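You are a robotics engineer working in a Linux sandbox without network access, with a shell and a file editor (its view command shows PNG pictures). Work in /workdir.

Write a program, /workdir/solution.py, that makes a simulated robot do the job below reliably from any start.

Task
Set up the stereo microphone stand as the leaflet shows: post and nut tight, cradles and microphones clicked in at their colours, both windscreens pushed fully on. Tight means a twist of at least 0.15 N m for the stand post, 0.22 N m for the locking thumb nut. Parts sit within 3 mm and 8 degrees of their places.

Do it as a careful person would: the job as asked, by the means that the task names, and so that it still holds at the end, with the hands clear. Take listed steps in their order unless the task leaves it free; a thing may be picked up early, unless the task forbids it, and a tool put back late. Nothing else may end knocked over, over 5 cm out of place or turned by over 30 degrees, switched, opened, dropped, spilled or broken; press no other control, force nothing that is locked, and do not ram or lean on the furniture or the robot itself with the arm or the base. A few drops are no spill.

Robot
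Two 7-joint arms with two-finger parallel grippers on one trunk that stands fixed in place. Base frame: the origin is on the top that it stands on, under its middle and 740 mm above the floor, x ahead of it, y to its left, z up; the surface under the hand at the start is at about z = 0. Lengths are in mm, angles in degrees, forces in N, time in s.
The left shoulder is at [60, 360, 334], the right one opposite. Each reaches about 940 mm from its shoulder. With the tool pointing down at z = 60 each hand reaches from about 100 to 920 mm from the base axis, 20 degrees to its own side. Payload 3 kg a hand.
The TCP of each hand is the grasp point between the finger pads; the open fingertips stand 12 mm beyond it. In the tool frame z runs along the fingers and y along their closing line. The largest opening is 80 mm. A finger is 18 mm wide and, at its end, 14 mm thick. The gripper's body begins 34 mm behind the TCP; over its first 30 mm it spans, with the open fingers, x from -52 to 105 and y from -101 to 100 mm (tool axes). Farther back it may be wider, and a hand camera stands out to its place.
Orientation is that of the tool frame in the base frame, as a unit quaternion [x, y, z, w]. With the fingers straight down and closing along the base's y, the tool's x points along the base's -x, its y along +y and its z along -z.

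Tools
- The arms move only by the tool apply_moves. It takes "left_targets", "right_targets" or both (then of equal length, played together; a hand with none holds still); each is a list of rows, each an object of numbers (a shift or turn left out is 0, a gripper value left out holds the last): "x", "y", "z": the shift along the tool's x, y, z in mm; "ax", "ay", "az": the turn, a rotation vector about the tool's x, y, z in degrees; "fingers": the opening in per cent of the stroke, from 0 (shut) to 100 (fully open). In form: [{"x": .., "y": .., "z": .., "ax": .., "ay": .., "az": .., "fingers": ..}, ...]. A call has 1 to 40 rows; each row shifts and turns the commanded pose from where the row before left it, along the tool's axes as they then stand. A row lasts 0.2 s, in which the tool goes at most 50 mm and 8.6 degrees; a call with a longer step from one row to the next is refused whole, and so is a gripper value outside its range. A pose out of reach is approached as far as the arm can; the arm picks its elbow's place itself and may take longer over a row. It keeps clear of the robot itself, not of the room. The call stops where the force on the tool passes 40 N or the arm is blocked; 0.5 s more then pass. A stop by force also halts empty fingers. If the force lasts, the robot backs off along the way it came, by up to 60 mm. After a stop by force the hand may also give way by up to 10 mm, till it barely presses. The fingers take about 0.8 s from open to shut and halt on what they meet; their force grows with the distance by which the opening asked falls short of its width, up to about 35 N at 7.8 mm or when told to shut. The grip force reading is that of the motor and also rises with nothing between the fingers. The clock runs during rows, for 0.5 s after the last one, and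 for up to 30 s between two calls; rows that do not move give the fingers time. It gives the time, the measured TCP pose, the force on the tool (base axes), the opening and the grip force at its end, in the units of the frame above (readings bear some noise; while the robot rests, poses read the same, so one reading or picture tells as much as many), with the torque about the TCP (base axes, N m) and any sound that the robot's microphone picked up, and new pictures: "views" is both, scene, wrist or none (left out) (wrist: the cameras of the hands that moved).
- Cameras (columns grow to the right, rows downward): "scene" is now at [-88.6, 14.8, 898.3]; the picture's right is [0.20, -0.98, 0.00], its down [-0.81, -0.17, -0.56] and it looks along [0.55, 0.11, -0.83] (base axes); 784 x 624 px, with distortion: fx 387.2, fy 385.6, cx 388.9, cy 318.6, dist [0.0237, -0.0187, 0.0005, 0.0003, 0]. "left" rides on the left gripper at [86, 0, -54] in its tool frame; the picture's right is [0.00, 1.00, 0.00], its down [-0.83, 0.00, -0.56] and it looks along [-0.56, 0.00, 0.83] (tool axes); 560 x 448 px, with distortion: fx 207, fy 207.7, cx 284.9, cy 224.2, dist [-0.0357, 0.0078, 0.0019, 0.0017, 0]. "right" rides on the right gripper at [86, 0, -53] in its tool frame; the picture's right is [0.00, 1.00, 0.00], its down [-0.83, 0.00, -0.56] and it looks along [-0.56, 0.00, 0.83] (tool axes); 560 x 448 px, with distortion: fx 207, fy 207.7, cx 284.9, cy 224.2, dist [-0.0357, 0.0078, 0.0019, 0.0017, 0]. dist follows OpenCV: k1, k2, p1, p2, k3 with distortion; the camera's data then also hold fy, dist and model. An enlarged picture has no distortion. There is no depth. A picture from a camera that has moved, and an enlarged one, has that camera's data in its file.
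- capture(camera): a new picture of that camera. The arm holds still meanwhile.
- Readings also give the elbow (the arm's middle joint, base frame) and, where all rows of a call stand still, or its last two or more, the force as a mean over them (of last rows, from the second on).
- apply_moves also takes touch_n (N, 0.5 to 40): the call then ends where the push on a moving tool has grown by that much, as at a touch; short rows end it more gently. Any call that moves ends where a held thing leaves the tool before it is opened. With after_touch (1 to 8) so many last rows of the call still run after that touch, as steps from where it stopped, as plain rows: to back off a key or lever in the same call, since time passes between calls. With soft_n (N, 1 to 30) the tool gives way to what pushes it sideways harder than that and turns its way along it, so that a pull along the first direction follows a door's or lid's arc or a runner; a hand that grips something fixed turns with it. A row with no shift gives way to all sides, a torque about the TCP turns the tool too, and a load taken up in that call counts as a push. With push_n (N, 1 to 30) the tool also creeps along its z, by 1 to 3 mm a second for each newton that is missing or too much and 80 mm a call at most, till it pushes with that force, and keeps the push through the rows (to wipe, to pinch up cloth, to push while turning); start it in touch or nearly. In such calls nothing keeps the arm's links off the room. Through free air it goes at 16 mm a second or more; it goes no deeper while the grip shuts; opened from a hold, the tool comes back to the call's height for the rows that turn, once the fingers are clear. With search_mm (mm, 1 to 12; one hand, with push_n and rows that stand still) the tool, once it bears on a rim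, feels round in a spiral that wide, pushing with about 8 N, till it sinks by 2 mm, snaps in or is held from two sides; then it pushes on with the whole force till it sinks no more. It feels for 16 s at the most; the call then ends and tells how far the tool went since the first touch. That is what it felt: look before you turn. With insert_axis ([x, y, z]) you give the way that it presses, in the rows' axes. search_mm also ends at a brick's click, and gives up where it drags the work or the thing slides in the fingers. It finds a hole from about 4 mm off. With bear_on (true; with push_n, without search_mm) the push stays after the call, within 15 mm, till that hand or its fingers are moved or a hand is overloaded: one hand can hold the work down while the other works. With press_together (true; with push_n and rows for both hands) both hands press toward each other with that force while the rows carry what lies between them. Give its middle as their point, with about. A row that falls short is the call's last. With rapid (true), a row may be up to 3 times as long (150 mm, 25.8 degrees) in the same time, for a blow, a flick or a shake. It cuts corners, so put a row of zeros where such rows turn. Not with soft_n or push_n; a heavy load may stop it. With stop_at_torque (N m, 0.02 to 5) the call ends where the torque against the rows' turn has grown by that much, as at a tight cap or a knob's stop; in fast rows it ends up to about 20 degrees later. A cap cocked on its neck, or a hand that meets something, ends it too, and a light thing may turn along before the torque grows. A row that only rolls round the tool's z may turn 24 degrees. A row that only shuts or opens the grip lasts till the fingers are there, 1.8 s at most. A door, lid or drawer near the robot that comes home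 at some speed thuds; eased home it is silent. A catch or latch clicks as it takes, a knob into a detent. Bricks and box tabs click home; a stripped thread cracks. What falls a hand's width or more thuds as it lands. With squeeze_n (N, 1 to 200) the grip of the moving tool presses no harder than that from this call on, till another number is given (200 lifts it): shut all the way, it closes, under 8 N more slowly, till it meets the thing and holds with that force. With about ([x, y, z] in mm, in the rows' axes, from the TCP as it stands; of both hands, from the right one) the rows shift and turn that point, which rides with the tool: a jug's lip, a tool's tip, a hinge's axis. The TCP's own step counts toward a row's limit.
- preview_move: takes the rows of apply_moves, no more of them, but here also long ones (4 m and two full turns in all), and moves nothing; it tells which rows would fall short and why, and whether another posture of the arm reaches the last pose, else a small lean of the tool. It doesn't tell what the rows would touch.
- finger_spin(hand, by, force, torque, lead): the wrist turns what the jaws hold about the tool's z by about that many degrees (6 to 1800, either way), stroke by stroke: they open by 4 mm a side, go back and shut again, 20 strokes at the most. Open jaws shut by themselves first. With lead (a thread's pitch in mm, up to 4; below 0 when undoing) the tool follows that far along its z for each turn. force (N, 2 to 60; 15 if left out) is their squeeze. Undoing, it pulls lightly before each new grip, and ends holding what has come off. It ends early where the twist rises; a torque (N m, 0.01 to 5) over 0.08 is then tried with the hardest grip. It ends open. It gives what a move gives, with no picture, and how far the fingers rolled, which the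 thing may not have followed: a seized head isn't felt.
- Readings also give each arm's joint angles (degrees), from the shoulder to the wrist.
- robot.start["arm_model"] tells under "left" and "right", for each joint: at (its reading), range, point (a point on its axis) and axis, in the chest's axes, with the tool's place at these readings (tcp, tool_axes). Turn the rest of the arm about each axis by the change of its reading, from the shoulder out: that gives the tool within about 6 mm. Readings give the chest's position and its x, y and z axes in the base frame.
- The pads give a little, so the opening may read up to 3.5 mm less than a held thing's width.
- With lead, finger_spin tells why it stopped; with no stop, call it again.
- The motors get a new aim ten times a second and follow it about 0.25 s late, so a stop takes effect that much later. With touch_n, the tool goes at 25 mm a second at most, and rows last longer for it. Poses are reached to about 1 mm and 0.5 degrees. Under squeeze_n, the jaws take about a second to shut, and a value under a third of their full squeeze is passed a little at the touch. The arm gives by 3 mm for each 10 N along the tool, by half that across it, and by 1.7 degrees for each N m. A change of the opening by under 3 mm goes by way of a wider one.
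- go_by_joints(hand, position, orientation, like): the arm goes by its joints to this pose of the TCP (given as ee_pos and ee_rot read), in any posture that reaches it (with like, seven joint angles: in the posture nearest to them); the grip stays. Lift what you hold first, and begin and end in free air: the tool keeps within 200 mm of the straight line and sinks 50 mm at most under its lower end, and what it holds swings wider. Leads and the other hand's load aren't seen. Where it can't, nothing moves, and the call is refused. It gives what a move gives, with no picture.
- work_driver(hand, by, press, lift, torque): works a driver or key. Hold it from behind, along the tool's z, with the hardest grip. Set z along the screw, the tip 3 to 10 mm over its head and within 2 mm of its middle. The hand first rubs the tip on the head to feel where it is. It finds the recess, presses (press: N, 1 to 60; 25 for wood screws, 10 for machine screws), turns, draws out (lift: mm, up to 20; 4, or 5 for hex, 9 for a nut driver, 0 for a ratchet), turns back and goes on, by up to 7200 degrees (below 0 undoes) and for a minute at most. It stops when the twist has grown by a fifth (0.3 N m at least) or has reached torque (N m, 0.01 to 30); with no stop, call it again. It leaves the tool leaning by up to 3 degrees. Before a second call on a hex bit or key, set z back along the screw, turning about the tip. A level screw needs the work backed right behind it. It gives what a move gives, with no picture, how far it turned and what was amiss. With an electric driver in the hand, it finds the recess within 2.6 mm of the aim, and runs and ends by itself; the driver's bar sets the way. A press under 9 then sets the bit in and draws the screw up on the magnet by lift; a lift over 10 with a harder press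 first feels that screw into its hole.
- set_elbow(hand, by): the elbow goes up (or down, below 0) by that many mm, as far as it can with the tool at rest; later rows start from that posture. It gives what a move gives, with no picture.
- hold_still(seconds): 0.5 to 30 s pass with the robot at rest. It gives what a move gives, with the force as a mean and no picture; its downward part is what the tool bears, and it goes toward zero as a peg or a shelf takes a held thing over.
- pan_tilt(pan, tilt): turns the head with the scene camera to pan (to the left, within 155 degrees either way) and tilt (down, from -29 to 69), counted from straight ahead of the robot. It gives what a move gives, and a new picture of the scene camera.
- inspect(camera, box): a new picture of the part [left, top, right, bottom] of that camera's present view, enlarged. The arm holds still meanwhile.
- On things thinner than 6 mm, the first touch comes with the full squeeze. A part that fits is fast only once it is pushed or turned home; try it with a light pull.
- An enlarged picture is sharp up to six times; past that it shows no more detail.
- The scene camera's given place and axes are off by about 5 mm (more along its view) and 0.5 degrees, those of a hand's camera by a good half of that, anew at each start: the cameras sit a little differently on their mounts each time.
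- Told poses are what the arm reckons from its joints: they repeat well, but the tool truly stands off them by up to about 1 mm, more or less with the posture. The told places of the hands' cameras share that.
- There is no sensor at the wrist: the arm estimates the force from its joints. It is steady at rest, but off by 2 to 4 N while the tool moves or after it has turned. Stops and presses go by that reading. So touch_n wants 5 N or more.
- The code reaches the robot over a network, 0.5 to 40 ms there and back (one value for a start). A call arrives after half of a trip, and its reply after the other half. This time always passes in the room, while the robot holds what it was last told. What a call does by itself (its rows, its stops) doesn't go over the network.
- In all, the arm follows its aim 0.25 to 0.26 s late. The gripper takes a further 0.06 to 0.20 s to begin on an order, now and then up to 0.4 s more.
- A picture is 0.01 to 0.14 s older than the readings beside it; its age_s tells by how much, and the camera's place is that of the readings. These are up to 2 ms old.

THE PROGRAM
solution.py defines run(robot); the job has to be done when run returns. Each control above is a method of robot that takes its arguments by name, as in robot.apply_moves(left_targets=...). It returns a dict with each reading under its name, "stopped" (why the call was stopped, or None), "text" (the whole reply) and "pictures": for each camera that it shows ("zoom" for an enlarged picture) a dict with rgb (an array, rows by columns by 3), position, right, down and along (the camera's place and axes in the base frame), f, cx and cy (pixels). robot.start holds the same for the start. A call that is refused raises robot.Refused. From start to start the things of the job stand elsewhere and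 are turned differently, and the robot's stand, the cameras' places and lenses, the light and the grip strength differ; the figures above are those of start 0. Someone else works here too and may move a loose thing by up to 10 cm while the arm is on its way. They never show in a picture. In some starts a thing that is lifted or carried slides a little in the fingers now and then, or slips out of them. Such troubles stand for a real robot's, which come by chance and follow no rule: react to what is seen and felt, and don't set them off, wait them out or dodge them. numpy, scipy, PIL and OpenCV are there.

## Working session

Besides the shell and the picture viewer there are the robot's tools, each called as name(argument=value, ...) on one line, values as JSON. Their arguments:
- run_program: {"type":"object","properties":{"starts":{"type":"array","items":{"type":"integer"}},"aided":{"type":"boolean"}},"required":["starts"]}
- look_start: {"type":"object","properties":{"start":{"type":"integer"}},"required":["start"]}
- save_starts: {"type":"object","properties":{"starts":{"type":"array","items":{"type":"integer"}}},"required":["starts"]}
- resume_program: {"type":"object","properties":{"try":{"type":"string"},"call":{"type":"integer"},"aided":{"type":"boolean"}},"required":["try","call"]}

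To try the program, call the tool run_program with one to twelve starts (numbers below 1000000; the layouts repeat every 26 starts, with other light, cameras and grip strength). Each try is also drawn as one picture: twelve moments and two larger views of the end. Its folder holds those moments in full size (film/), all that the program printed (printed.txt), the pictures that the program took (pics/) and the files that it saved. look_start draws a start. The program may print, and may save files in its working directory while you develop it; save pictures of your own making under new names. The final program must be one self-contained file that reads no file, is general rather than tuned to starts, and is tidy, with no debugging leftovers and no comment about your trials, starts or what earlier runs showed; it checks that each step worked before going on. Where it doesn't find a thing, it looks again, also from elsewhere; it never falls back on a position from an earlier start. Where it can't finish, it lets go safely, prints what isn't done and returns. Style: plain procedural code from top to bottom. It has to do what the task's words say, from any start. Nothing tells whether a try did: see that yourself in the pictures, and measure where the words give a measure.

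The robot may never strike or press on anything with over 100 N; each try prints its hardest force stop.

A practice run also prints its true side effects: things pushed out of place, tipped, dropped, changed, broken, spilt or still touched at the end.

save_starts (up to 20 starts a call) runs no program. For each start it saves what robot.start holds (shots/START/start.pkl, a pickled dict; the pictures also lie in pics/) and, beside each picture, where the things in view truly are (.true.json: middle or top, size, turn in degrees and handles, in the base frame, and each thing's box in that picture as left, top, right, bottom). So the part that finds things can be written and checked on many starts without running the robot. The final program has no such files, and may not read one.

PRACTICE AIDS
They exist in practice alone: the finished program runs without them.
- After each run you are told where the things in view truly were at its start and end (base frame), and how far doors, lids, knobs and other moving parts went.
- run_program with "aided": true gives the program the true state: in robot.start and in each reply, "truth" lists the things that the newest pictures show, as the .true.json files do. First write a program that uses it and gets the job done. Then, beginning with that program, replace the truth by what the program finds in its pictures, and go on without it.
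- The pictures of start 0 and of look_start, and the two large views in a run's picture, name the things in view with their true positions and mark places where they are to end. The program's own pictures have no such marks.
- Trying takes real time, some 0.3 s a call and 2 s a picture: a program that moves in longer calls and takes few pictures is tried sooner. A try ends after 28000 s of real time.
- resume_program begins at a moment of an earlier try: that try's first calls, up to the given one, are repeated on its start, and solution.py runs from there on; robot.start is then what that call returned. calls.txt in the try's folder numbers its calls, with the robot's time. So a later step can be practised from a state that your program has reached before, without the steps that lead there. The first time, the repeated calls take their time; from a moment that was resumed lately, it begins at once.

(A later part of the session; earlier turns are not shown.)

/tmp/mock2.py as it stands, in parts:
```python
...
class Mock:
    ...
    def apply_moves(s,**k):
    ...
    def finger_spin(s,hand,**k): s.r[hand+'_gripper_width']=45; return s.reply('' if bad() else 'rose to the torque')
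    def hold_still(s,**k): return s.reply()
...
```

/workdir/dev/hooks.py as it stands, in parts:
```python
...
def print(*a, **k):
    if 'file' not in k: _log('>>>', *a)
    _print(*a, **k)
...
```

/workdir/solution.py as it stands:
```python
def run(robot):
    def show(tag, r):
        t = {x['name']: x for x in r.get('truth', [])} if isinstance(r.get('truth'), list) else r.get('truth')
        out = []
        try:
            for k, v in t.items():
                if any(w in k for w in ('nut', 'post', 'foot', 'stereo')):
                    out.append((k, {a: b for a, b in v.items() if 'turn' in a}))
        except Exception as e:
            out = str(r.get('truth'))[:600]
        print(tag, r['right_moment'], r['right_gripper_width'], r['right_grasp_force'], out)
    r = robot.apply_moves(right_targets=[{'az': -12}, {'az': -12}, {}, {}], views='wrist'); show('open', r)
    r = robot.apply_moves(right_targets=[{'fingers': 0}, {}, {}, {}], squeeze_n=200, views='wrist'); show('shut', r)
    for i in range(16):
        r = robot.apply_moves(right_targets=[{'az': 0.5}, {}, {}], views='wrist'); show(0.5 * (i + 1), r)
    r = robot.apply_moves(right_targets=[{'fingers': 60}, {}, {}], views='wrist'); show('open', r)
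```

```bash
cd /workdir && ls shots | head -3; f=$(ls shots/*/pics/*scene*.true.json | head -1); python3 -c "
import json,sys
d=json.load(open('$f'))
print(type(d))
for x in (d if isinstance(d,list) else d.get('things',d)):
    if any(w in str(x) for w in ('nut','post','foot')): print(x)
"
```

```text
0
1
10
<class 'dict'>
{'name': 'microphone stand foot', 'centre': [527.0, 70.0, 30.0], 'size': [140.0, 140.0, 42.0], 'yaw': -155.0, 'tilt': 0, 'foot_top_z': [9.0, 51.0], 'box': [386, 293, 437, 336]}
{'name': 'damping ring', 'centre': [387.0, -8.0, 14.0], 'size': [32.0, 32.0, 9.0], 'yaw': -93.0, 'tilt': 0, 'foot_top_z': [9.0, 18.0], 'box': [427, 357, 439, 370]}
{'name': 'stereo bar', 'centre': [398.0, 300.0, 31.0], 'size': [200.0, 28.0, 20.0], 'yaw': 90.0, 'tilt': 0, 'foot_top_z': [21.0, 41.0], 'box': [279, 324, 355, 348]}
{'name': 'foam windscreen', 'centre': [414.0, -217.0, 32.0], 'size': [36.0, 36.0, 48.0], 'yaw': 90.0, 'tilt': 90, 'foot_top_z': [12.0, 52.0], 'box': [511, 355, 527, 377]}
{'name': 'foam windscreen', 'centre': [414.0, -157.0, 32.0], 'size': [36.0, 36.0, 48.0], 'yaw': 90.0, 'tilt': 90, 'foot_top_z': [12.0, 52.0], 'box': [486, 350, 502, 373]}
{'name': 'stand post', 'centre': [393.0, -90.0, 71.0], 'size': [23.0, 23.0, 114.0], 'yaw': 90.0, 'tilt': 0, 'foot_top_z': [14.0, 128.0], 'box': [461, 343, 477, 370]}
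{'name': 'locking thumb nut', 'centre': [588.0, 387.0, 17.0], 'size': [32.0, 32.0, 16.0], 'yaw': 102.0, 'tilt': 0, 'foot_top_z': [9.0, 25.0], 'box': [303, 273, 314, 284]}
{'name': 'microphone cradle', 'centre': [486.0, 442.0, 28.0], 'size': [27.0, 32.0, 38.0], 'yaw': -60.0, 'tilt': 0, 'foot_top_z': [9.0, 47.0], 'box': [270, 291, 283, 309]}
{'name': 'white banded microphone', 'centre': [527.0, -137.0, 24.0], 'size': [20.0, 124.0, 20.0], 'yaw': -145.0, 'tilt': 11, 'foot_top_z': [12.0, 36.0], 'box': [466, 314, 511, 335]}
{'name': 'microphone cradle', 'centre': [490.0, 374.0, 28.0], 'size': [27.0, 32.0, 38.0], 'yaw': -38.0, 'tilt': 0, 'foot_top_z': [9.0, 47.0], 'box': [293, 294, 308, 312]}
{'name': 'red banded microphone', 'centre': [540.0, -214.0, 31.0], 'size': [20.0, 124.0, 20.0], 'yaw': 90.0, 'tilt': 7, 'foot_top_z': [20.0, 42.0], 'box': [514, 304, 522, 345]}
{'name': 'microphone caddy', 'centre': [483.0, -150.0, 19.0], 'size': [200.0, 260.0, 19.0], 'yaw': 90.0, 'tilt': 0, 'foot_top_z': [9.0, 28.0], 'box': [448, 297, 530, 394]}
{'name': 'bar rest', 'centre': [398.0, 300.0, 15.0], 'size': [112.0, 50.0, 12.0], 'yaw': 90.0, 'tilt': 0, 'foot_top_z': [9.0, 21.0], 'box': [294, 326, 341, 351]}
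{'name': 'microphone project board', 'centre': [503.0, 70.0, 5.0], 'size': [800.0, 330.0, 9.0], 'yaw': 90.0, 'tilt': 0, 'foot_top_z': [0.0, 9.0], 'box': [249, 257, 564, 407]}
{'name': 'green patch plug', 'centre': [371.0, -371.0, 7.0], 'size': [14.0, 14.0, 68.0], 'yaw': 71.0, 'tilt': 90, 'foot_top_z': [0.0, 14.0], 'box': [577, 384, 584, 411]}
{'name': 'green patch plug', 'centre': [371.0, -419.0, 7.0], 'size': [14.0, 14.0, 68.0], 'yaw': -71.0, 'tilt': 90, 'foot_top_z': [0.0, 14.0], 'box': [598, 388, 606, 414]}
```

```bash
cd /workdir && cat dev/exp_twist.py; for r in 004 005 009 011; do echo == $r; grep -i "moment\|torque\|rolled" runs/${r}_start0/printed.txt | cut -c1-260 | head -30; done; grep -l "exp_twist\|twist test" runs/*/solution.py | head; ls -la --time-style=full-iso dev/exp_twist.py; ls -d --time-style=full-iso -l runs/0*_start* | awk '{print $7, $9}' | awk -F'[/_]' '!s[$2]++' 
```

```text
class _Done(BaseException): pass
def slip_over(job, hand, name):
    microphone, _, slide = SEATS[name]
    T = line_up(job, hand, name)
    spin, axis = inv(seat_of(job, name)) @ T @ inv(job.held[hand][1]), job.place[microphone][:3, 2]
    glide(job, hand, frame((slide + 12) * axis + 50 * UP) @ T, pace=25)
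    glide(job, hand, frame((slide + 12) * axis) @ T, pace=20)
    job.retreat[hand] = [job.aim[hand]]
    hold_down(job, OTHER[hand], microphone)
    stops = slide - np.arange(1.5, 12, 1.5)
    view, known = look_in_hand(job, hand), job.place[microphone]
    seen, met = find_close_up([view], SHAPES[microphone], known, known, (2, 2, 3, 0, 0, 0), (1.5, 1.5, 2, 0, 0, 0))
    job.place[microphone] = seen
    sd = unit(np.cross(UP, axis))
    A = frame(carry(seen, 64 * UP), np.c_[sd, np.cross(axis, sd), axis])
    for v in [(0, 0, 0), (0, 0, 11), (0, 0, 7.5), (0, 0, 3.75), (0, 0, -3.75), (0, 0, -7.5), (0, 0, -11),
              (1.5, 0, 0), (-1.5, 0, 0), (0, 1.5, 0), (0, -1.5, 0)]:
        T0 = seat_of(job, name) @ spin @ job.held[hand][1]
        T = frame(-(slide - 6) * axis) @ A @ twist(np.r_[0, 0, 0, v]) @ inv(A) @ frame((slide - 6) * axis) @ T0
        r = ease_along(job, hand, T, axis, stops, 4)
        print('VARIANT', v, round(slide - r, 1), width(job, hand))
        play(job, hand, way(job.aim[hand], frame((slide + 2) * axis) @ T, 2))
        if _time.time() - _D['t0'] > 2400: break
    raise _Done()
_run2 = run
def run(robot):
    try: _run2(robot)
    except _Done: pass
== 004
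dict_keys(['stopped', 'text', 'clock', 'left_ee_pos', 'left_ee_rot', 'left_contact_force', 'left_moment', 'left_gripper_width', 'left_grasp_force', 'left_joint angles', 'left_elbow', 'right_ee_pos', 'right_ee_rot', 'right_contact_force', 'right_moment', 'right
left_moment: [-0.01, 0.09, -0.12]
right_moment: [0.09, 0.05, 0.03]
left_moment: [-0.12, 0.32, -0.01]
right_moment: [0.19, 0.01, 0.07]
left_moment: [0.31, -0.08, -0.17]
right_moment: [0.03, -0.05, 0.08]
left_moment: [0.36, -0.22, -0.11]
right_moment: [-0.01, 0.0, 0.13]
== 005
left_moment: [-0.31, 0.32, 0.24]
right_moment: [0.04, -0.15, 0.01]
== 009
t=73.8 right p=[526.8, 69.7, 124.3] F=[1.7, 2.4, 0.4] M=[-0.46, -0.24, -0.51] w=35.8 g=0.1 ['fingers rolled: 720.0', 'strokes: 5']
t=118.4 right p=[527.0, 70.0, 122.6] F=[-0.5, -1.1, -0.4] M=[0.27, 0.11, -0.14] w=36.4 g=0.0 ['fingers rolled: 364.0', 'strokes: 5', 'stopped: the twist at the wrist rose to the torque asked for']
== 011
t=331.5 left p=[526.2, 70.2, 162.6] F=[2.8, -0.4, -0.4] M=[-0.04, 0.16, -0.17] w=47.6 g=0.1 ['fingers rolled: 419.0', 'strokes: 5', 'stopped: the twist at the wrist rose to the torque asked for']
-rw-r--r-- 1 agent agent 1505 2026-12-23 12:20:09.754573812 +0000 dev/exp_twist.py
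22:10:33.450157617 runs/002_start1
22:15:12.914167831 runs/004_start0
22:16:53.286171500 runs/005_start0
22:18:35.502175236 runs/006_start0
22:21:05.958180735 runs/007_start0
22:25:27.106190280 runs/008_start0
22:31:09.090202779 runs/009_start0
22:41:01.866224444 runs/010_start0
22:55:51.194256948 runs/011_start0
23:06:42.270280745 runs/012_start0
23:16:08.574301443 runs/013_start0
23:19:53.866309677 runs/014_start0
23:22:21.638315078 runs/015_start0
23:30:50.078333661 runs/016_start0
23:50:13.230376173 runs/017_start0
23:59:09.158395761 runs/018_start0
00:16:36.382434036 runs/019_start0
00:24:36.070451568 runs/020_start0
00:29:30.426462327 runs/021_start30
00:32:09.510468141 runs/022_start27
01:19:29.914571956 runs/023_start0
01:37:44.894611976 runs/024_start0
01:42:13.606621798 runs/025_start0
02:04:40.526671026 runs/026_start0
03:12:06.498818903 runs/028_start53
04:36:03.135002988 runs/029_start61
06:03:06.819193910 runs/030_start73
07:54:26.701106401 runs/031_start85
08:55:12.085239636 runs/032_start100
10:23:18.117432837 runs/033_start109
12:17:45.005683816 runs/034_start119
12:31:12.417713326 runs/035_start119
13:20:51.901822224 runs/036_start121
14:08:35.957926903 runs/037_start129
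14:12:40.249935832 runs/038_start129
14:15:00.861940971 runs/039_start129
```

```bash
cd /workdir && cat > solution.py <<'EOF'
import numpy as np
def run(robot):
    def step(tag, rows, n=3, **k):
        r = robot.apply_moves(right_targets=rows, views='wrist', **k)
        t = {x['name']: x for x in r['truth']}
        m = [r['right_moment'][2]] + [robot.hold_still(seconds=0.5)['right_moment'][2] for _ in range(n)]
        snd = [l for l in r['text'].splitlines() if 'sound' in l or 'heard' in l]
        print(tag, 'M %.3f sd %.3f' % (np.mean(m), np.std(m)), 'j7', r['right_joint angles'][6], 'g', round(r['right_grasp_force']),
              [t[k]['yaw'] for k in ('locking thumb nut', 'stereo bar', 'stand post', 'microphone stand foot')], *snd)
    step('back', [{'az': -12}, {'az': -12}, {}, {}])
    for i in range(5): step('free+', [{'az': 1}, {}, {}])
    for i in range(4): step('free-', [{'az': -1}, {}, {}])
    step('shut', [{'fingers': 0}, {}, {}, {}], squeeze_n=200)
    for a in [1, 1, 1, 2, 3, 4, 6, 8, 10, 12, 12, 12]: step('undo', [{'az': -a}, {}, {}])
    for a in [6, 6, 6, 6, 6, 6] + [3] * 16: step('do', [{'az': a}, {}, {}])
    step('open', [{'fingers': 60}, {}, {}])
    for i in range(3): step('free+', [{'az': 2}, {}, {}])
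EOF
```

```text
(no output)
```

resume_program(try="036_start129", call=672, aided=true)

```text
start 129: the program ran to its end; ended at 1363 s after 196 calls; force stops 0; side effects: none; picture: runs/040_start129/film.png
truly, at the start (base frame, mm): microphone stand foot middle [646.0, -20.0, 30.0], turned -22.0 degrees; damping ring middle [491.0, -98.0, 14.0], turned -66.0 degrees; stereo bar middle [456.0, 212.0, 31.0], turned 90.0 degrees; foam windscreen middle [469.0, -305.0, 32.0], turned 90.0 degrees; foam windscreen middle [469.0, -245.0, 32.0], turned 90.0 degrees; stand post middle [449.0, -178.0, 71.0], turned 90.0 degrees; locking thumb nut middle [592.0, 189.0, 17.0], turned 163.0 degrees; microphone cradle middle [547.0, 257.0, 28.0], turned 90.0 degrees; white banded microphone middle [584.0, -208.0, 24.0], turned -94.0 degrees; microphone cradle middle [565.0, 117.0, 28.0], turned -164.0 degrees; red banded microphone middle [639.0, -279.0, 24.0], turned -85.0 degrees; bar rest middle [456.0, 212.0, 15.0], turned 90.0 degrees; microphone caddy middle [538.0, -238.0, 19.0], turned 90.0 degrees; microphone project board middle [560.0, -19.0, 5.0], turned 90.0 degrees; green patch plug middle [421.0, -471.0, 7.0], turned 71.0 degrees; green patch plug middle [421.0, -519.0, 7.0], turned -71.0 degrees
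truly, at the end (base frame, mm): microphone stand foot middle [645.0, -21.0, 30.0], turned -31.0 degrees; damping ring middle [645.0, -21.0, 134.0], turned -109.0 degrees; stereo bar middle [645.0, -21.0, 148.0], turned -13.0 degrees; foam windscreen middle [560.0, -59.0, 179.0], turned -13.0 degrees; foam windscreen middle [706.0, -93.0, 179.0], turned -13.0 degrees; stand post middle [645.0, -21.0, 96.0], turned 78.0 degrees; locking thumb nut middle [645.0, -21.0, 154.0], turned 74.0 degrees; microphone cradle middle [572.0, -4.0, 166.0], turned -13.0 degrees; white banded microphone middle [572.0, -6.0, 180.0], turned -13.0 degrees; microphone cradle middle [719.0, -38.0, 166.0], turned -13.0 degrees; red banded microphone middle [718.0, -40.0, 180.0], turned -13.0 degrees; microphone project board middle [560.0, -19.0, 5.0], turned 90.0 degrees; microphone caddy middle [538.0, -240.0, 19.0], turned 90.0 degrees; bar rest middle [456.0, 212.0, 15.0], turned 90.0 degrees; microphone stand leaflet middle [268.0, -78.0, 133.0], turned 93.0 degrees
 M 0.253 sd 0.015 j7 29.3 g 0 [92.0, -2.0, 87.0, -22.0]
free- M 0.235 sd 0.018 j7 28.3 g 0 [92.0, -2.0, 87.0, -22.0]
shut M 0.198 sd 0.015 j7 28.4 g 40 [92.0, -2.0, 87.0, -22.0]
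undo M 0.048 sd 0.048 j7 27.5 g 40 [92.0, -2.0, 88.0, -22.0]
undo M -0.052 sd 0.026 j7 26.6 g 40 [93.0, -2.0, 88.0, -22.0]
undo M -0.040 sd 0.016 j7 25.8 g 40 [93.0, -2.0, 88.0, -22.0]
undo M -0.175 sd 0.027 j7 23.9 g 40 [93.0, -2.0, 88.0, -22.0]
undo M -0.015 sd 0.086 j7 21.0 g 40 [93.0, -2.0, 88.0, -22.0]
undo M 0.030 sd 0.007 j7 17.3 g 40 [95.0, 0.0, 89.0, -22.0]
undo M -0.040 sd 0.027 j7 11.6 g 40 [101.0, 6.0, 94.0, -22.0]
undo M -0.215 sd 0.022 j7 4.1 g 40 [109.0, 13.0, 102.0, -22.0]
undo M 0.013 sd 0.013 j7 -5.0 g 40 [119.0, 23.0, 112.0, -22.0]
undo M 0.033 sd 0.004 j7 -16.3 g 40 [131.0, 35.0, 124.0, -22.0]
undo M 0.110 sd 0.012 j7 -27.2 g 40 [143.0, 47.0, 136.0, -22.0]
undo M -0.010 sd 0.007 j7 -38.4 g 40 [155.0, 59.0, 148.0, -22.0]
do M -0.098 sd 0.011 j7 -33.0 g 40 [149.0, 53.0, 142.0, -22.0]
do M 0.010 sd 0.000 j7 -27.2 g 40 [143.0, 47.0, 136.0, -22.0]
do M 0.090 sd 0.007 j7 -21.8 g 40 [137.0, 41.0, 130.0, -22.0]
do M -0.075 sd 0.005 j7 -16.5 g 40 [131.0, 35.0, 124.0, -22.0]
do M 0.073 sd 0.008 j7 -11.0 g 40 [125.0, 29.0, 118.0, -22.0]
do M 0.013 sd 0.004 j7 -5.4 g 39 [119.0, 23.0, 112.0, -22.0]
do M 0.205 sd 0.017 j7 -2.6 g 40 [116.0, 20.0, 109.0, -22.0]
do M 0.225 sd 0.015 j7 0.0 g 40 [113.0, 17.0, 106.0, -22.0]
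do M 0.138 sd 0.008 j7 2.8 g 40 [110.0, 14.0, 103.0, -22.0]
do M 0.045 sd 0.005 j7 5.5 g 40 [107.0, 11.0, 100.0, -22.0]
do M 0.060 sd 0.010 j7 8.2 g 40 [104.0, 9.0, 97.0, -22.0]
do M 0.005 sd 0.009 j7 11.1 g 40 [101.0, 6.0, 94.0, -22.0]
do M 0.250 sd 0.022 j7 13.7 g 40 [98.0, 3.0, 92.0, -22.0]
do M 0.190 sd 0.016 j7 16.5 g 40 [95.0, 0.0, 89.0, -22.0]
do M 0.120 sd 0.041 j7 19.1 g 40 [93.0, -2.0, 87.0, -22.0]
do M 0.115 sd 0.074 j7 21.9 g 40 [90.0, -2.0, 87.0, -22.0]
do M 0.235 sd 0.061 j7 24.7 g 40 [88.0, -3.0, 87.0, -22.0]
do M 0.408 sd 0.055 j7 27.3 g 40 [86.0, -4.0, 86.0, -23.0]
do M 0.460 sd 0.055 j7 30.1 g 40 [83.0, -7.0, 84.0, -25.0]
do M 0.430 sd 0.082 j7 33.0 g 40 [80.0, -9.0, 82.0, -27.0]
do M 0.295 sd 0.101 j7 36.0 g 40 [77.0, -11.0, 80.0, -29.0]
do M 0.250 sd 0.059 j7 38.5 g 40 [75.0, -13.0, 78.0, -31.0]
open M -0.170 sd 0.012 j7 39.3 g 0 [74.0, -13.0, 78.0, -31.0]
free+ M -0.080 sd 0.019 j7 41.0 g 0 [74.0, -13.0, 78.0, -31.0]
free+ M -0.073 sd 0.015 j7 42.7 g 0 [74.0, -13.0, 78.0, -31.0]
free+ M -0.098 sd 0.011 j7 44.4 g 0 [74.0, -13.0, 78.0, -31.0]
```

```bash
cd /workdir && cat runs/040_start129/printed.txt
```

```text
back M 0.075 sd 0.011 j7 27.4 g 0 [92.0, -2.0, 87.0, -22.0]
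free+ M 0.043 sd 0.015 j7 28.4 g 0 [92.0, -2.0, 87.0, -22.0]
free+ M 0.080 sd 0.016 j7 29.2 g 0 [92.0, -2.0, 87.0, -22.0]
free+ M 0.290 sd 0.027 j7 30.1 g 0 [92.0, -2.0, 87.0, -22.0]
free+ M 0.215 sd 0.011 j7 31.0 g 0 [92.0, -2.0, 87.0, -22.0]
free+ M 0.198 sd 0.008 j7 31.9 g 0 [92.0, -2.0, 87.0, -22.0]
free- M 0.300 sd 0.007 j7 31.1 g 0 [92.0, -2.0, 87.0, -22.0]
free- M 0.375 sd 0.009 j7 30.2 g 0 [92.0, -2.0, 87.0, -22.0]
free- M 0.253 sd 0.015 j7 29.3 g 0 [92.0, -2.0, 87.0, -22.0]
free- M 0.235 sd 0.018 j7 28.3 g 0 [92.0, -2.0, 87.0, -22.0]
shut M 0.198 sd 0.015 j7 28.4 g 40 [92.0, -2.0, 87.0, -22.0]
undo M 0.048 sd 0.048 j7 27.5 g 40 [92.0, -2.0, 88.0, -22.0]
undo M -0.052 sd 0.026 j7 26.6 g 40 [93.0, -2.0, 88.0, -22.0]
undo M -0.040 sd 0.016 j7 25.8 g 40 [93.0, -2.0, 88.0, -22.0]
undo M -0.175 sd 0.027 j7 23.9 g 40 [93.0, -2.0, 88.0, -22.0]
undo M -0.015 sd 0.086 j7 21.0 g 40 [93.0, -2.0, 88.0, -22.0]
undo M 0.030 sd 0.007 j7 17.3 g 40 [95.0, 0.0, 89.0, -22.0]
undo M -0.040 sd 0.027 j7 11.6 g 40 [101.0, 6.0, 94.0, -22.0]
undo M -0.215 sd 0.022 j7 4.1 g 40 [109.0, 13.0, 102.0, -22.0]
undo M 0.013 sd 0.013 j7 -5.0 g 40 [119.0, 23.0, 112.0, -22.0]
undo M 0.033 sd 0.004 j7 -16.3 g 40 [131.0, 35.0, 124.0, -22.0]
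undo M 0.110 sd 0.012 j7 -27.2 g 40 [143.0, 47.0, 136.0, -22.0]
undo M -0.010 sd 0.007 j7 -38.4 g 40 [155.0, 59.0, 148.0, -22.0]
do M -0.098 sd 0.011 j7 -33.0 g 40 [149.0, 53.0, 142.0, -22.0]
do M 0.010 sd 0.000 j7 -27.2 g 40 [143.0, 47.0, 136.0, -22.0]
do M 0.090 sd 0.007 j7 -21.8 g 40 [137.0, 41.0, 130.0, -22.0]
do M -0.075 sd 0.005 j7 -16.5 g 40 [131.0, 35.0, 124.0, -22.0]
do M 0.073 sd 0.008 j7 -11.0 g 40 [125.0, 29.0, 118.0, -22.0]
do M 0.013 sd 0.004 j7 -5.4 g 39 [119.0, 23.0, 112.0, -22.0]
do M 0.205 sd 0.017 j7 -2.6 g 40 [116.0, 20.0, 109.0, -22.0]
do M 0.225 sd 0.015 j7 0.0 g 40 [113.0, 17.0, 106.0, -22.0]
do M 0.138 sd 0.008 j7 2.8 g 40 [110.0, 14.0, 103.0, -22.0]
do M 0.045 sd 0.005 j7 5.5 g 40 [107.0, 11.0, 100.0, -22.0]
do M 0.060 sd 0.010 j7 8.2 g 40 [104.0, 9.0, 97.0, -22.0]
do M 0.005 sd 0.009 j7 11.1 g 40 [101.0, 6.0, 94.0, -22.0]
do M 0.250 sd 0.022 j7 13.7 g 40 [98.0, 3.0, 92.0, -22.0]
do M 0.190 sd 0.016 j7 16.5 g 40 [95.0, 0.0, 89.0, -22.0]
do M 0.120 sd 0.041 j7 19.1 g 40 [93.0, -2.0, 87.0, -22.0]
do M 0.115 sd 0.074 j7 21.9 g 40 [90.0, -2.0, 87.0, -22.0]
do M 0.235 sd 0.061 j7 24.7 g 40 [88.0, -3.0, 87.0, -22.0]
do M 0.408 sd 0.055 j7 27.3 g 40 [86.0, -4.0, 86.0, -23.0]
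do M 0.460 sd 0.055 j7 30.1 g 40 [83.0, -7.0, 84.0, -25.0]
do M 0.430 sd 0.082 j7 33.0 g 40 [80.0, -9.0, 82.0, -27.0]
do M 0.295 sd 0.101 j7 36.0 g 40 [77.0, -11.0, 80.0, -29.0]
do M 0.250 sd 0.059 j7 38.5 g 40 [75.0, -13.0, 78.0, -31.0]
open M -0.170 sd 0.012 j7 39.3 g 0 [74.0, -13.0, 78.0, -31.0]
free+ M -0.080 sd 0.019 j7 41.0 g 0 [74.0, -13.0, 78.0, -31.0]
free+ M -0.073 sd 0.015 j7 42.7 g 0 [74.0, -13.0, 78.0, -31.0]
free+ M -0.098 sd 0.011 j7 44.4 g 0 [74.0, -13.0, 78.0, -31.0]
```

```bash
cd /workdir && sed -n 722,733p bak/solution_036.py && cat > dev/exp_head.py <<'EOF'
import numpy as np
def run(robot):
    hand = min(('left', 'right'), key=lambda h: abs(robot.start[h + '_ee_pos'][2] - 165))
    def look(tag, r0):
        r = robot.capture(camera=hand)
        t = {x['name']: x for x in r['truth']}
        y = [t[k]['yaw'] for k in ('locking thumb nut', 'stereo bar', 'stand post', 'microphone stand foot')]
        rest = [l for l in r0['text'].splitlines() if not l.startswith(('left', 'right', 'chest', 'head', 'truth'))]
        print(tag, 'nut-post', (y[0] - y[2] + 180) % 360 - 180, 'post-foot', (y[2] - y[3]) % 360, y, rest)
    def spin(by, torque, force=20):
        r = robot.finger_spin(hand=hand, by=by, force=force, torque=torque, lead=1.5)
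        look((by, torque, force), r)
        return r
EOF
cp dev/exp_head.py solution.py; cat >> solution.py <<'EOF'
    for _ in range(3):
        if 'stopped' in spin(900, 0.05)['text']: break
    for t in (0.1, 0.15, 0.2, 0.242, 0.3, 0.35, 0.4, 0.45, 0.5, 0.6):
        spin(25, t)
EOF
```

```text
def call(job, control, **arguments):
    """Use one of the robot's controls, keep its readings, and count the clips by their sounds."""
    try:
        reply = getattr(job.robot, control)(**arguments)
    except job.robot.Refused as refusal:
        raise Setback(f'{control} was refused: {refusal}')
    job.readings.update({k: v for k, v in reply.items() if k.startswith(tuple(SIDE))})
    for line in re.findall(r'heard:.*', reply['text']):
        job.clips += line.count('snap') - line.count('pop')
    return reply
```

resume_program(try="036_start129", call=203, aided=true)

```text
start 129: the program ran to its end; ended at 660 s after 26 calls; force stops 0; side effects: sp bar is still touched; picture: runs/041_start129/film.png
truly, at the start (base frame, mm): microphone stand foot middle [646.0, -20.0, 30.0], turned -22.0 degrees; damping ring middle [491.0, -98.0, 14.0], turned -66.0 degrees; stereo bar middle [456.0, 212.0, 31.0], turned 90.0 degrees; foam windscreen middle [469.0, -305.0, 32.0], turned 90.0 degrees; foam windscreen middle [469.0, -245.0, 32.0], turned 90.0 degrees; stand post middle [449.0, -178.0, 71.0], turned 90.0 degrees; locking thumb nut middle [592.0, 189.0, 17.0], turned 163.0 degrees; microphone cradle middle [547.0, 257.0, 28.0], turned 90.0 degrees; white banded microphone middle [584.0, -208.0, 24.0], turned -94.0 degrees; microphone cradle middle [565.0, 117.0, 28.0], turned -164.0 degrees; red banded microphone middle [639.0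, -279.0, 24.0], turned -85.0 degrees; bar rest middle [456.0, 212.0, 15.0], turned 90.0 degrees; microphone caddy middle [538.0, -238.0, 19.0], turned 90.0 degrees; microphone project board middle [560.0, -19.0, 5.0], turned 90.0 degrees; green patch plug middle [421.0, -471.0, 7.0], turned 71.0 degrees; green patch plug middle [421.0, -519.0, 7.0], turned -71.0 degrees
truly, at the end (base frame, mm): microphone stand foot middle [645.0, -21.0, 30.0], turned -22.0 degrees; damping ring middle [645.0, -22.0, 134.0], turned -92.0 degrees; stereo bar middle [646.0, -21.0, 148.0], turned 5.0 degrees; foam windscreen middle [469.0, -305.0, 32.0], turned 90.0 degrees; foam windscreen middle [469.0, -245.0, 32.0], turned 90.0 degrees; stand post middle [645.0, -21.0, 96.0], turned 87.0 degrees; locking thumb nut middle [645.0, -21.0, 155.0], turned -107.0 degrees; microphone cradle middle [547.0, 257.0, 28.0], turned 90.0 degrees; white banded microphone middle [584.0, -208.0, 24.0], turned -94.0 degrees; microphone cradle middle [565.0, 117.0, 28.0], turned -164.0 degrees; red banded microphone middle [639.0, -279.0, 24.0], turned -85.0 degrees; microphone project board middle [560.0, -19.0, 5.0], turned 90.0 degrees; microphone caddy middle [538.0, -238.0, 19.0], turned 90.0 degrees; green patch plug middle [421.0, -471.0, 7.0], turned 71.0 degrees; bar rest middle [456.0, 212.0, 15.0], turned 90.0 degrees; green patch plug middle [421.0, -519.0, 7.0], turned -71.0 degrees
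(900, 0.05, 20) nut-post -67.0 post-foot 109.0 [20.0, -2.0, 87.0, -22.0] ['clock: 454.6', 'fingers rolled: 456.0', 'strokes: 10']
(900, 0.05, 20) nut-post -7.0 post-foot 109.0 [80.0, -2.0, 87.0, -22.0] ['clock: 516.9', 'fingers rolled: 301.0', 'strokes: 8']
(900, 0.05, 20) nut-post 56.0 post-foot 109.0 [143.0, -2.0, 87.0, -22.0] ['clock: 580.0', 'fingers rolled: 297.0', 'strokes: 9']
(25, 0.1, 20) nut-post 31.0 post-foot 109.0 [118.0, -2.0, 87.0, -22.0] ['clock: 585.8', 'fingers rolled: 25.0', 'strokes: 1']
(25, 0.15, 20) nut-post 6.0 post-foot 109.0 [93.0, -2.0, 87.0, -22.0] ['clock: 591.9', 'fingers rolled: 25.0', 'strokes: 1']
(25, 0.2, 20) nut-post -19.0 post-foot 109.0 [68.0, -2.0, 87.0, -22.0] ['clock: 597.6', 'fingers rolled: 25.0', 'strokes: 1']
(25, 0.242, 20) nut-post -44.0 post-foot 109.0 [43.0, -2.0, 87.0, -22.0] ['clock: 603.4', 'fingers rolled: 25.0', 'strokes: 1']
(25, 0.3, 20) nut-post -69.0 post-foot 109.0 [18.0, -2.0, 87.0, -22.0] ['clock: 616.4', 'fingers rolled: 25.0', 'strokes: 1']
(25, 0.35, 20) nut-post -94.0 post-foot 109.0 [-7.0, -2.0, 87.0, -22.0] ['clock: 622.5', 'fingers rolled: 25.0', 'strokes: 1']
(25, 0.4, 20) nut-post -119.0 post-foot 109.0 [-32.0, -2.0, 87.0, -22.0] ['clock: 635.2', 'fingers rolled: 25.0', 'strokes: 1']
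(25, 0.45, 20) nut-post -144.0 post-foot 109.0 [-57.0, -2.0, 87.0, -22.0] ['clock: 641.0', 'fingers rolled: 25.0', 'strokes: 1']
(25, 0.5, 20) nut-post -169.0 post-foot 109.0 [-82.0, 5.0, 87.0, -22.0] ['clock: 653.7', 'fingers rolled: 25.0', 'strokes: 1']
(25, 0.6, 20) nut-post 166.0 post-foot 109.0 [-107.0, 5.0, 87.0, -22.0] ['clock: 659.5', 'fingers rolled: 25.0', 'strokes: 1']
```

```bash
cd /workdir && cat runs/041_start129/printed.txt
```

```text
(900, 0.05, 20) nut-post -67.0 post-foot 109.0 [20.0, -2.0, 87.0, -22.0] ['clock: 454.6', 'fingers rolled: 456.0', 'strokes: 10']
(900, 0.05, 20) nut-post -7.0 post-foot 109.0 [80.0, -2.0, 87.0, -22.0] ['clock: 516.9', 'fingers rolled: 301.0', 'strokes: 8']
(900, 0.05, 20) nut-post 56.0 post-foot 109.0 [143.0, -2.0, 87.0, -22.0] ['clock: 580.0', 'fingers rolled: 297.0', 'strokes: 9']
(25, 0.1, 20) nut-post 31.0 post-foot 109.0 [118.0, -2.0, 87.0, -22.0] ['clock: 585.8', 'fingers rolled: 25.0', 'strokes: 1']
(25, 0.15, 20) nut-post 6.0 post-foot 109.0 [93.0, -2.0, 87.0, -22.0] ['clock: 591.9', 'fingers rolled: 25.0', 'strokes: 1']
(25, 0.2, 20) nut-post -19.0 post-foot 109.0 [68.0, -2.0, 87.0, -22.0] ['clock: 597.6', 'fingers rolled: 25.0', 'strokes: 1']
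(25, 0.242, 20) nut-post -44.0 post-foot 109.0 [43.0, -2.0, 87.0, -22.0] ['clock: 603.4', 'fingers rolled: 25.0', 'strokes: 1']
(25, 0.3, 20) nut-post -69.0 post-foot 109.0 [18.0, -2.0, 87.0, -22.0] ['clock: 616.4', 'fingers rolled: 25.0', 'strokes: 1']
(25, 0.35, 20) nut-post -94.0 post-foot 109.0 [-7.0, -2.0, 87.0, -22.0] ['clock: 622.5', 'fingers rolled: 25.0', 'strokes: 1']
(25, 0.4, 20) nut-post -119.0 post-foot 109.0 [-32.0, -2.0, 87.0, -22.0] ['clock: 635.2', 'fingers rolled: 25.0', 'strokes: 1']
(25, 0.45, 20) nut-post -144.0 post-foot 109.0 [-57.0, -2.0, 87.0, -22.0] ['clock: 641.0', 'fingers rolled: 25.0', 'strokes: 1']
(25, 0.5, 20) nut-post -169.0 post-foot 109.0 [-82.0, 5.0, 87.0, -22.0] ['clock: 653.7', 'fingers rolled: 25.0', 'strokes: 1']
(25, 0.6, 20) nut-post 166.0 post-foot 109.0 [-107.0, 5.0, 87.0, -22.0] ['clock: 659.5', 'fingers rolled: 25.0', 'strokes: 1']
```

```bash
cd /workdir && cp dev/exp_head.py solution.py; cat >> solution.py <<'EOF'
    spin(900, 0.3); spin(490, 0.3)
    for _ in range(4):
        if 'stopped' in spin(40, 0.05)['text']: break
    for t in (0.1, 0.15, 0.2, 0.242, 0.3, 0.35, 0.4, 0.45, 0.5, 0.6):
        spin(25, t)
EOF
```

```text
(no output)
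```

resume_program(try="036_start129", call=203, aided=true)

```text
start 129: the program ran to its end; ended at 629 s after 28 calls; force stops 0; side effects: none; picture: runs/042_start129/film.png
truly, at the start (base frame, mm): microphone stand foot middle [646.0, -20.0, 30.0], turned -22.0 degrees; damping ring middle [491.0, -98.0, 14.0], turned -66.0 degrees; stereo bar middle [456.0, 212.0, 31.0], turned 90.0 degrees; foam windscreen middle [469.0, -305.0, 32.0], turned 90.0 degrees; foam windscreen middle [469.0, -245.0, 32.0], turned 90.0 degrees; stand post middle [449.0, -178.0, 71.0], turned 90.0 degrees; locking thumb nut middle [592.0, 189.0, 17.0], turned 163.0 degrees; microphone cradle middle [547.0, 257.0, 28.0], turned 90.0 degrees; white banded microphone middle [584.0, -208.0, 24.0], turned -94.0 degrees; microphone cradle middle [565.0, 117.0, 28.0], turned -164.0 degrees; red banded microphone middle [639.0, -279.0, 24.0], turned -85.0 degrees; bar rest middle [456.0, 212.0, 15.0], turned 90.0 degrees; microphone caddy middle [538.0, -238.0, 19.0], turned 90.0 degrees; microphone project board middle [560.0, -19.0, 5.0], turned 90.0 degrees; green patch plug middle [421.0, -471.0, 7.0], turned 71.0 degrees; green patch plug middle [421.0, -519.0, 7.0], turned -71.0 degrees
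truly, at the end (base frame, mm): microphone stand foot middle [645.0, -21.0, 30.0], turned -22.0 degrees; damping ring middle [645.0, -22.0, 134.0], turned -99.0 degrees; stereo bar middle [646.0, -21.0, 148.0], turned -4.0 degrees; foam windscreen middle [469.0, -305.0, 32.0], turned 90.0 degrees; foam windscreen middle [469.0, -245.0, 32.0], turned 90.0 degrees; stand post middle [645.0, -21.0, 96.0], turned 87.0 degrees; locking thumb nut middle [645.0, -21.0, 154.0], turned 91.0 degrees; microphone cradle middle [547.0, 257.0, 28.0], turned 90.0 degrees; white banded microphone middle [584.0, -208.0, 24.0], turned -94.0 degrees; microphone cradle middle [565.0, 117.0, 28.0], turned -164.0 degrees; red banded microphone middle [639.0, -279.0, 24.0], turned -85.0 degrees; microphone project board middle [560.0, -19.0, 5.0], turned 90.0 degrees; microphone caddy middle [538.0, -238.0, 19.0], turned 90.0 degrees; green patch plug middle [421.0, -471.0, 7.0], turned 71.0 degrees; bar rest middle [456.0, 212.0, 15.0], turned 90.0 degrees; green patch plug middle [421.0, -519.0, 7.0], turned -71.0 degrees
(900, 0.3, 20) nut-post -151.0 post-foot 109.0 [-64.0, -2.0, 87.0, -22.0] ['clock: 444.5', 'fingers rolled: 900.0', 'strokes: 6']
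(490, 0.3, 20) nut-post 78.0 post-foot 109.0 [165.0, -2.0, 87.0, -22.0] ['clock: 483.4', 'fingers rolled: 490.0', 'strokes: 4']
(40, 0.05, 20) nut-post 38.0 post-foot 109.0 [125.0, -2.0, 87.0, -22.0] ['clock: 491.0', 'fingers rolled: 40.0', 'strokes: 1']
(40, 0.05, 20) nut-post 35.0 post-foot 109.0 [122.0, -2.0, 87.0, -22.0] ['clock: 503.7', 'fingers rolled: 2.0', 'strokes: 2', 'stopped: the twist at the wrist rose to the torque asked for']
(25, 0.1, 20) nut-post 23.0 post-foot 109.0 [110.0, -3.0, 87.0, -22.0] ['clock: 516.5', 'fingers rolled: 1.0', 'strokes: 2', 'stopped: the twist at the wrist rose to the torque asked for']
(25, 0.15, 20) nut-post 21.0 post-foot 109.0 [108.0, -3.0, 87.0, -22.0] ['clock: 529.1', 'fingers rolled: 2.0', 'strokes: 2', 'stopped: the twist at the wrist rose to the torque asked for']
(25, 0.2, 20) nut-post 9.0 post-foot 112.0 [99.0, 0.0, 90.0, -22.0] ['clock: 549.5', 'fingers rolled: 1.0', 'strokes: 2', 'stopped: the twist at the wrist rose to the torque asked for']
(25, 0.242, 20) nut-post 7.0 post-foot 110.0 [95.0, -1.0, 88.0, -22.0] ['clock: 562.6', 'fingers rolled: 1.0', 'strokes: 2', 'stopped: the twist at the wrist rose to the torque asked for']
(25, 0.3, 20) nut-post 5.0 post-foot 109.0 [92.0, -3.0, 87.0, -22.0] ['clock: 575.1', 'fingers rolled: 1.0', 'strokes: 2', 'stopped: the twist at the wrist rose to the torque asked for']
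(25, 0.35, 20) nut-post 5.0 post-foot 109.0 [92.0, -3.0, 87.0, -22.0] ['clock: 589.0', 'fingers rolled: 25.0', 'strokes: 2']
(25, 0.4, 20) nut-post 5.0 post-foot 109.0 [92.0, -3.0, 87.0, -22.0] ['clock: 596.3', 'fingers rolled: 25.0', 'strokes: 1']
(25, 0.45, 20) nut-post 4.0 post-foot 109.0 [91.0, -3.0, 87.0, -22.0] ['clock: 609.9', 'fingers rolled: 25.0', 'strokes: 1']
(25, 0.5, 20) nut-post 4.0 post-foot 109.0 [91.0, -4.0, 87.0, -22.0] ['clock: 615.7', 'fingers rolled: 25.0', 'strokes: 1']
(25, 0.6, 20) nut-post 4.0 post-foot 109.0 [91.0, -4.0, 87.0, -22.0] ['clock: 628.9', 'fingers rolled: 25.0', 'strokes: 1']
```

```bash
cd /workdir && sed -e "s/- 165))/- 124))/" -e "s/y = \[t\[k\]\['yaw'\] for k/y = [t.get(k, {'yaw': 0})['yaw'] for k/" dev/exp_head.py > solution.py; cat >> solution.py <<'EOF'
    spin(900, 0.3); spin(100, 0.3)
    for _ in range(6):
        if 'stopped' in spin(40, 0.04)['text']: break
    for t in (0.07, 0.1, 0.13, 0.165, 0.2025, 0.242, 0.3):
        spin(25, t)
EOF
```

```text
(no output)
```

resume_program(try="036_start129", call=65, aided=true)

```text
start 129: the program ran to its end; ended at 304 s after 20 calls; force stops 0; side effects: none; picture: runs/043_start129/film.png
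truly, at the start (base frame, mm): microphone stand foot middle [646.0, -20.0, 30.0], turned -22.0 degrees; damping ring middle [491.0, -98.0, 14.0], turned -66.0 degrees; stereo bar middle [456.0, 212.0, 31.0], turned 90.0 degrees; foam windscreen middle [469.0, -305.0, 32.0], turned 90.0 degrees; foam windscreen middle [469.0, -245.0, 32.0], turned 90.0 degrees; stand post middle [449.0, -178.0, 71.0], turned 90.0 degrees; locking thumb nut middle [592.0, 189.0, 17.0], turned 163.0 degrees; microphone cradle middle [547.0, 257.0, 28.0], turned 90.0 degrees; white banded microphone middle [584.0, -208.0, 24.0], turned -94.0 degrees; microphone cradle middle [565.0, 117.0, 28.0], turned -164.0 degrees; red banded microphone middle [639.0, -279.0, 24.0], turned -85.0 degrees; bar rest middle [456.0, 212.0, 15.0], turned 90.0 degrees; microphone caddy middle [538.0, -238.0, 19.0], turned 90.0 degrees; microphone project board middle [560.0, -19.0, 5.0], turned 90.0 degrees; green patch plug middle [421.0, -471.0, 7.0], turned 71.0 degrees; green patch plug middle [421.0, -519.0, 7.0], turned -71.0 degrees
truly, at the end (base frame, mm): microphone stand foot middle [645.0, -21.0, 30.0], turned -22.0 degrees; damping ring middle [491.0, -98.0, 14.0], turned -66.0 degrees; stereo bar middle [456.0, 212.0, 31.0], turned 90.0 degrees; foam windscreen middle [469.0, -305.0, 32.0], turned 90.0 degrees; foam windscreen middle [469.0, -245.0, 32.0], turned 90.0 degrees; stand post middle [645.0, -21.0, 96.0], turned 87.0 degrees; locking thumb nut middle [592.0, 189.0, 17.0], turned 163.0 degrees; microphone cradle middle [547.0, 257.0, 28.0], turned 90.0 degrees; white banded microphone middle [584.0, -208.0, 24.0], turned -94.0 degrees; microphone cradle middle [565.0, 117.0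, 28.0], turned -164.0 degrees; red banded microphone middle [639.0, -279.0, 24.0], turned -85.0 degrees; microphone project board middle [560.0, -19.0, 5.0], turned 90.0 degrees; microphone caddy middle [538.0, -238.0, 19.0], turned 90.0 degrees; bar rest middle [456.0, 212.0, 15.0], turned 90.0 degrees; microphone stand leaflet middle [268.0, -78.0, 133.0], turned 93.0 degrees
(900, 0.3, 20) nut-post -101.0 post-foot 286.0 [163.0, 90.0, -96.0, -22.0] ['clock: 197.0', 'fingers rolled: 900.0', 'strokes: 7']
(100, 0.3, 20) nut-post 0.0 post-foot 185.0 [163.0, 90.0, 163.0, -22.0] ['clock: 204.8', 'fingers rolled: 100.0', 'strokes: 2']
(40, 0.04, 20) nut-post 21.0 post-foot 164.0 [163.0, 90.0, 142.0, -22.0] ['clock: 224.7', 'fingers rolled: 21.0', 'strokes: 2', 'stopped: the twist at the wrist rose to the torque asked for']
(25, 0.07, 20) nut-post 46.0 post-foot 139.0 [163.0, 90.0, 117.0, -22.0] ['clock: 230.8', 'fingers rolled: 25.0', 'strokes: 1']
(25, 0.1, 20) nut-post 58.0 post-foot 127.0 [163.0, 90.0, 105.0, -22.0] ['clock: 249.2', 'fingers rolled: 10.0', 'strokes: 2', 'stopped: the twist at the wrist rose to the torque asked for']
(25, 0.13, 20) nut-post 58.0 post-foot 127.0 [163.0, 90.0, 105.0, -22.0] ['clock: 261.4', 'fingers rolled: 1.0', 'strokes: 2', 'stopped: the twist at the wrist rose to the torque asked for']
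(25, 0.165, 20) nut-post 64.0 post-foot 121.0 [163.0, 90.0, 99.0, -22.0] ['clock: 274.0', 'fingers rolled: 1.0', 'strokes: 2', 'stopped: the twist at the wrist rose to the torque asked for']
(25, 0.2025, 20) nut-post 69.0 post-foot 116.0 [163.0, 90.0, 94.0, -22.0] ['clock: 286.2', 'fingers rolled: 1.0', 'strokes: 2', 'stopped: the twist at the wrist rose to the torque asked for']
(25, 0.242, 20) nut-post 76.0 post-foot 109.0 [163.0, 90.0, 87.0, -22.0] ['clock: 298.2', 'fingers rolled: 2.0', 'strokes: 2', 'stopped: the twist at the wrist rose to the torque asked for']
(25, 0.3, 20) nut-post 76.0 post-foot 109.0 [163.0, 90.0, 87.0, -22.0] ['clock: 304.3', 'fingers rolled: 25.0', 'strokes: 1']
```

```bash
cd /workdir && cp bak/solution_036.py solution.py && cat > dev/exp_tight.py <<'EOF'


class _Done(BaseException): pass
def _angles(job, hand, tag):
    r = job.robot.capture(camera=hand)
    t = {x['name']: x for x in r['truth']}
    y = [t.get(k, {'yaw': np.nan})['yaw'] for k in ('locking thumb nut', 'stand post', 'microphone stand foot')]
    print(tag, 'n%.0f' % ((y[0] - y[1]) % 360) if 'bar' in job.stand else '', 'p%.0f f%.0f' % ((y[1] - y[2]) % 360, y[2]))
_spin = spin
def spin(job, hand, by, torque):
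    ok = _spin(job, hand, by, torque)
    if ok or by < 100: _angles(job, hand, f'{by} {torque:.2f} {int(ok)}')
    return ok
_tighten = tighten
def tighten(job, hand, tight):
    ok = _tighten(job, hand, tight)
    if tight > 0.2:
        spin(job, hand, 25, 1.0)
        key = hand + '_targets'
        job.robot.apply_moves(**{key: [{'az': -20}, {}]})
        r = job.robot.apply_moves(**{key: [{'fingers': 0}, {}, {}] + [{'az': 1}] * 16 + [{}, {}]}, squeeze_n=200)
        _angles(job, hand, 'hard g%.0f %s' % (r[hand + '_grasp_force'], re.findall('heard:.*', r['text'])))
        job.robot.apply_moves(**{key: [{'fingers': 70}, {}, {}]})
        raise _Done()
    return ok
_run = run
def run(robot):
    try: _run(robot)
    except _Done: pass
EOF
cat dev/exp_tight.py >> solution.py; python3 -c "import ast;ast.parse(open('solution.py').read())"
```

```text
(no output)
```

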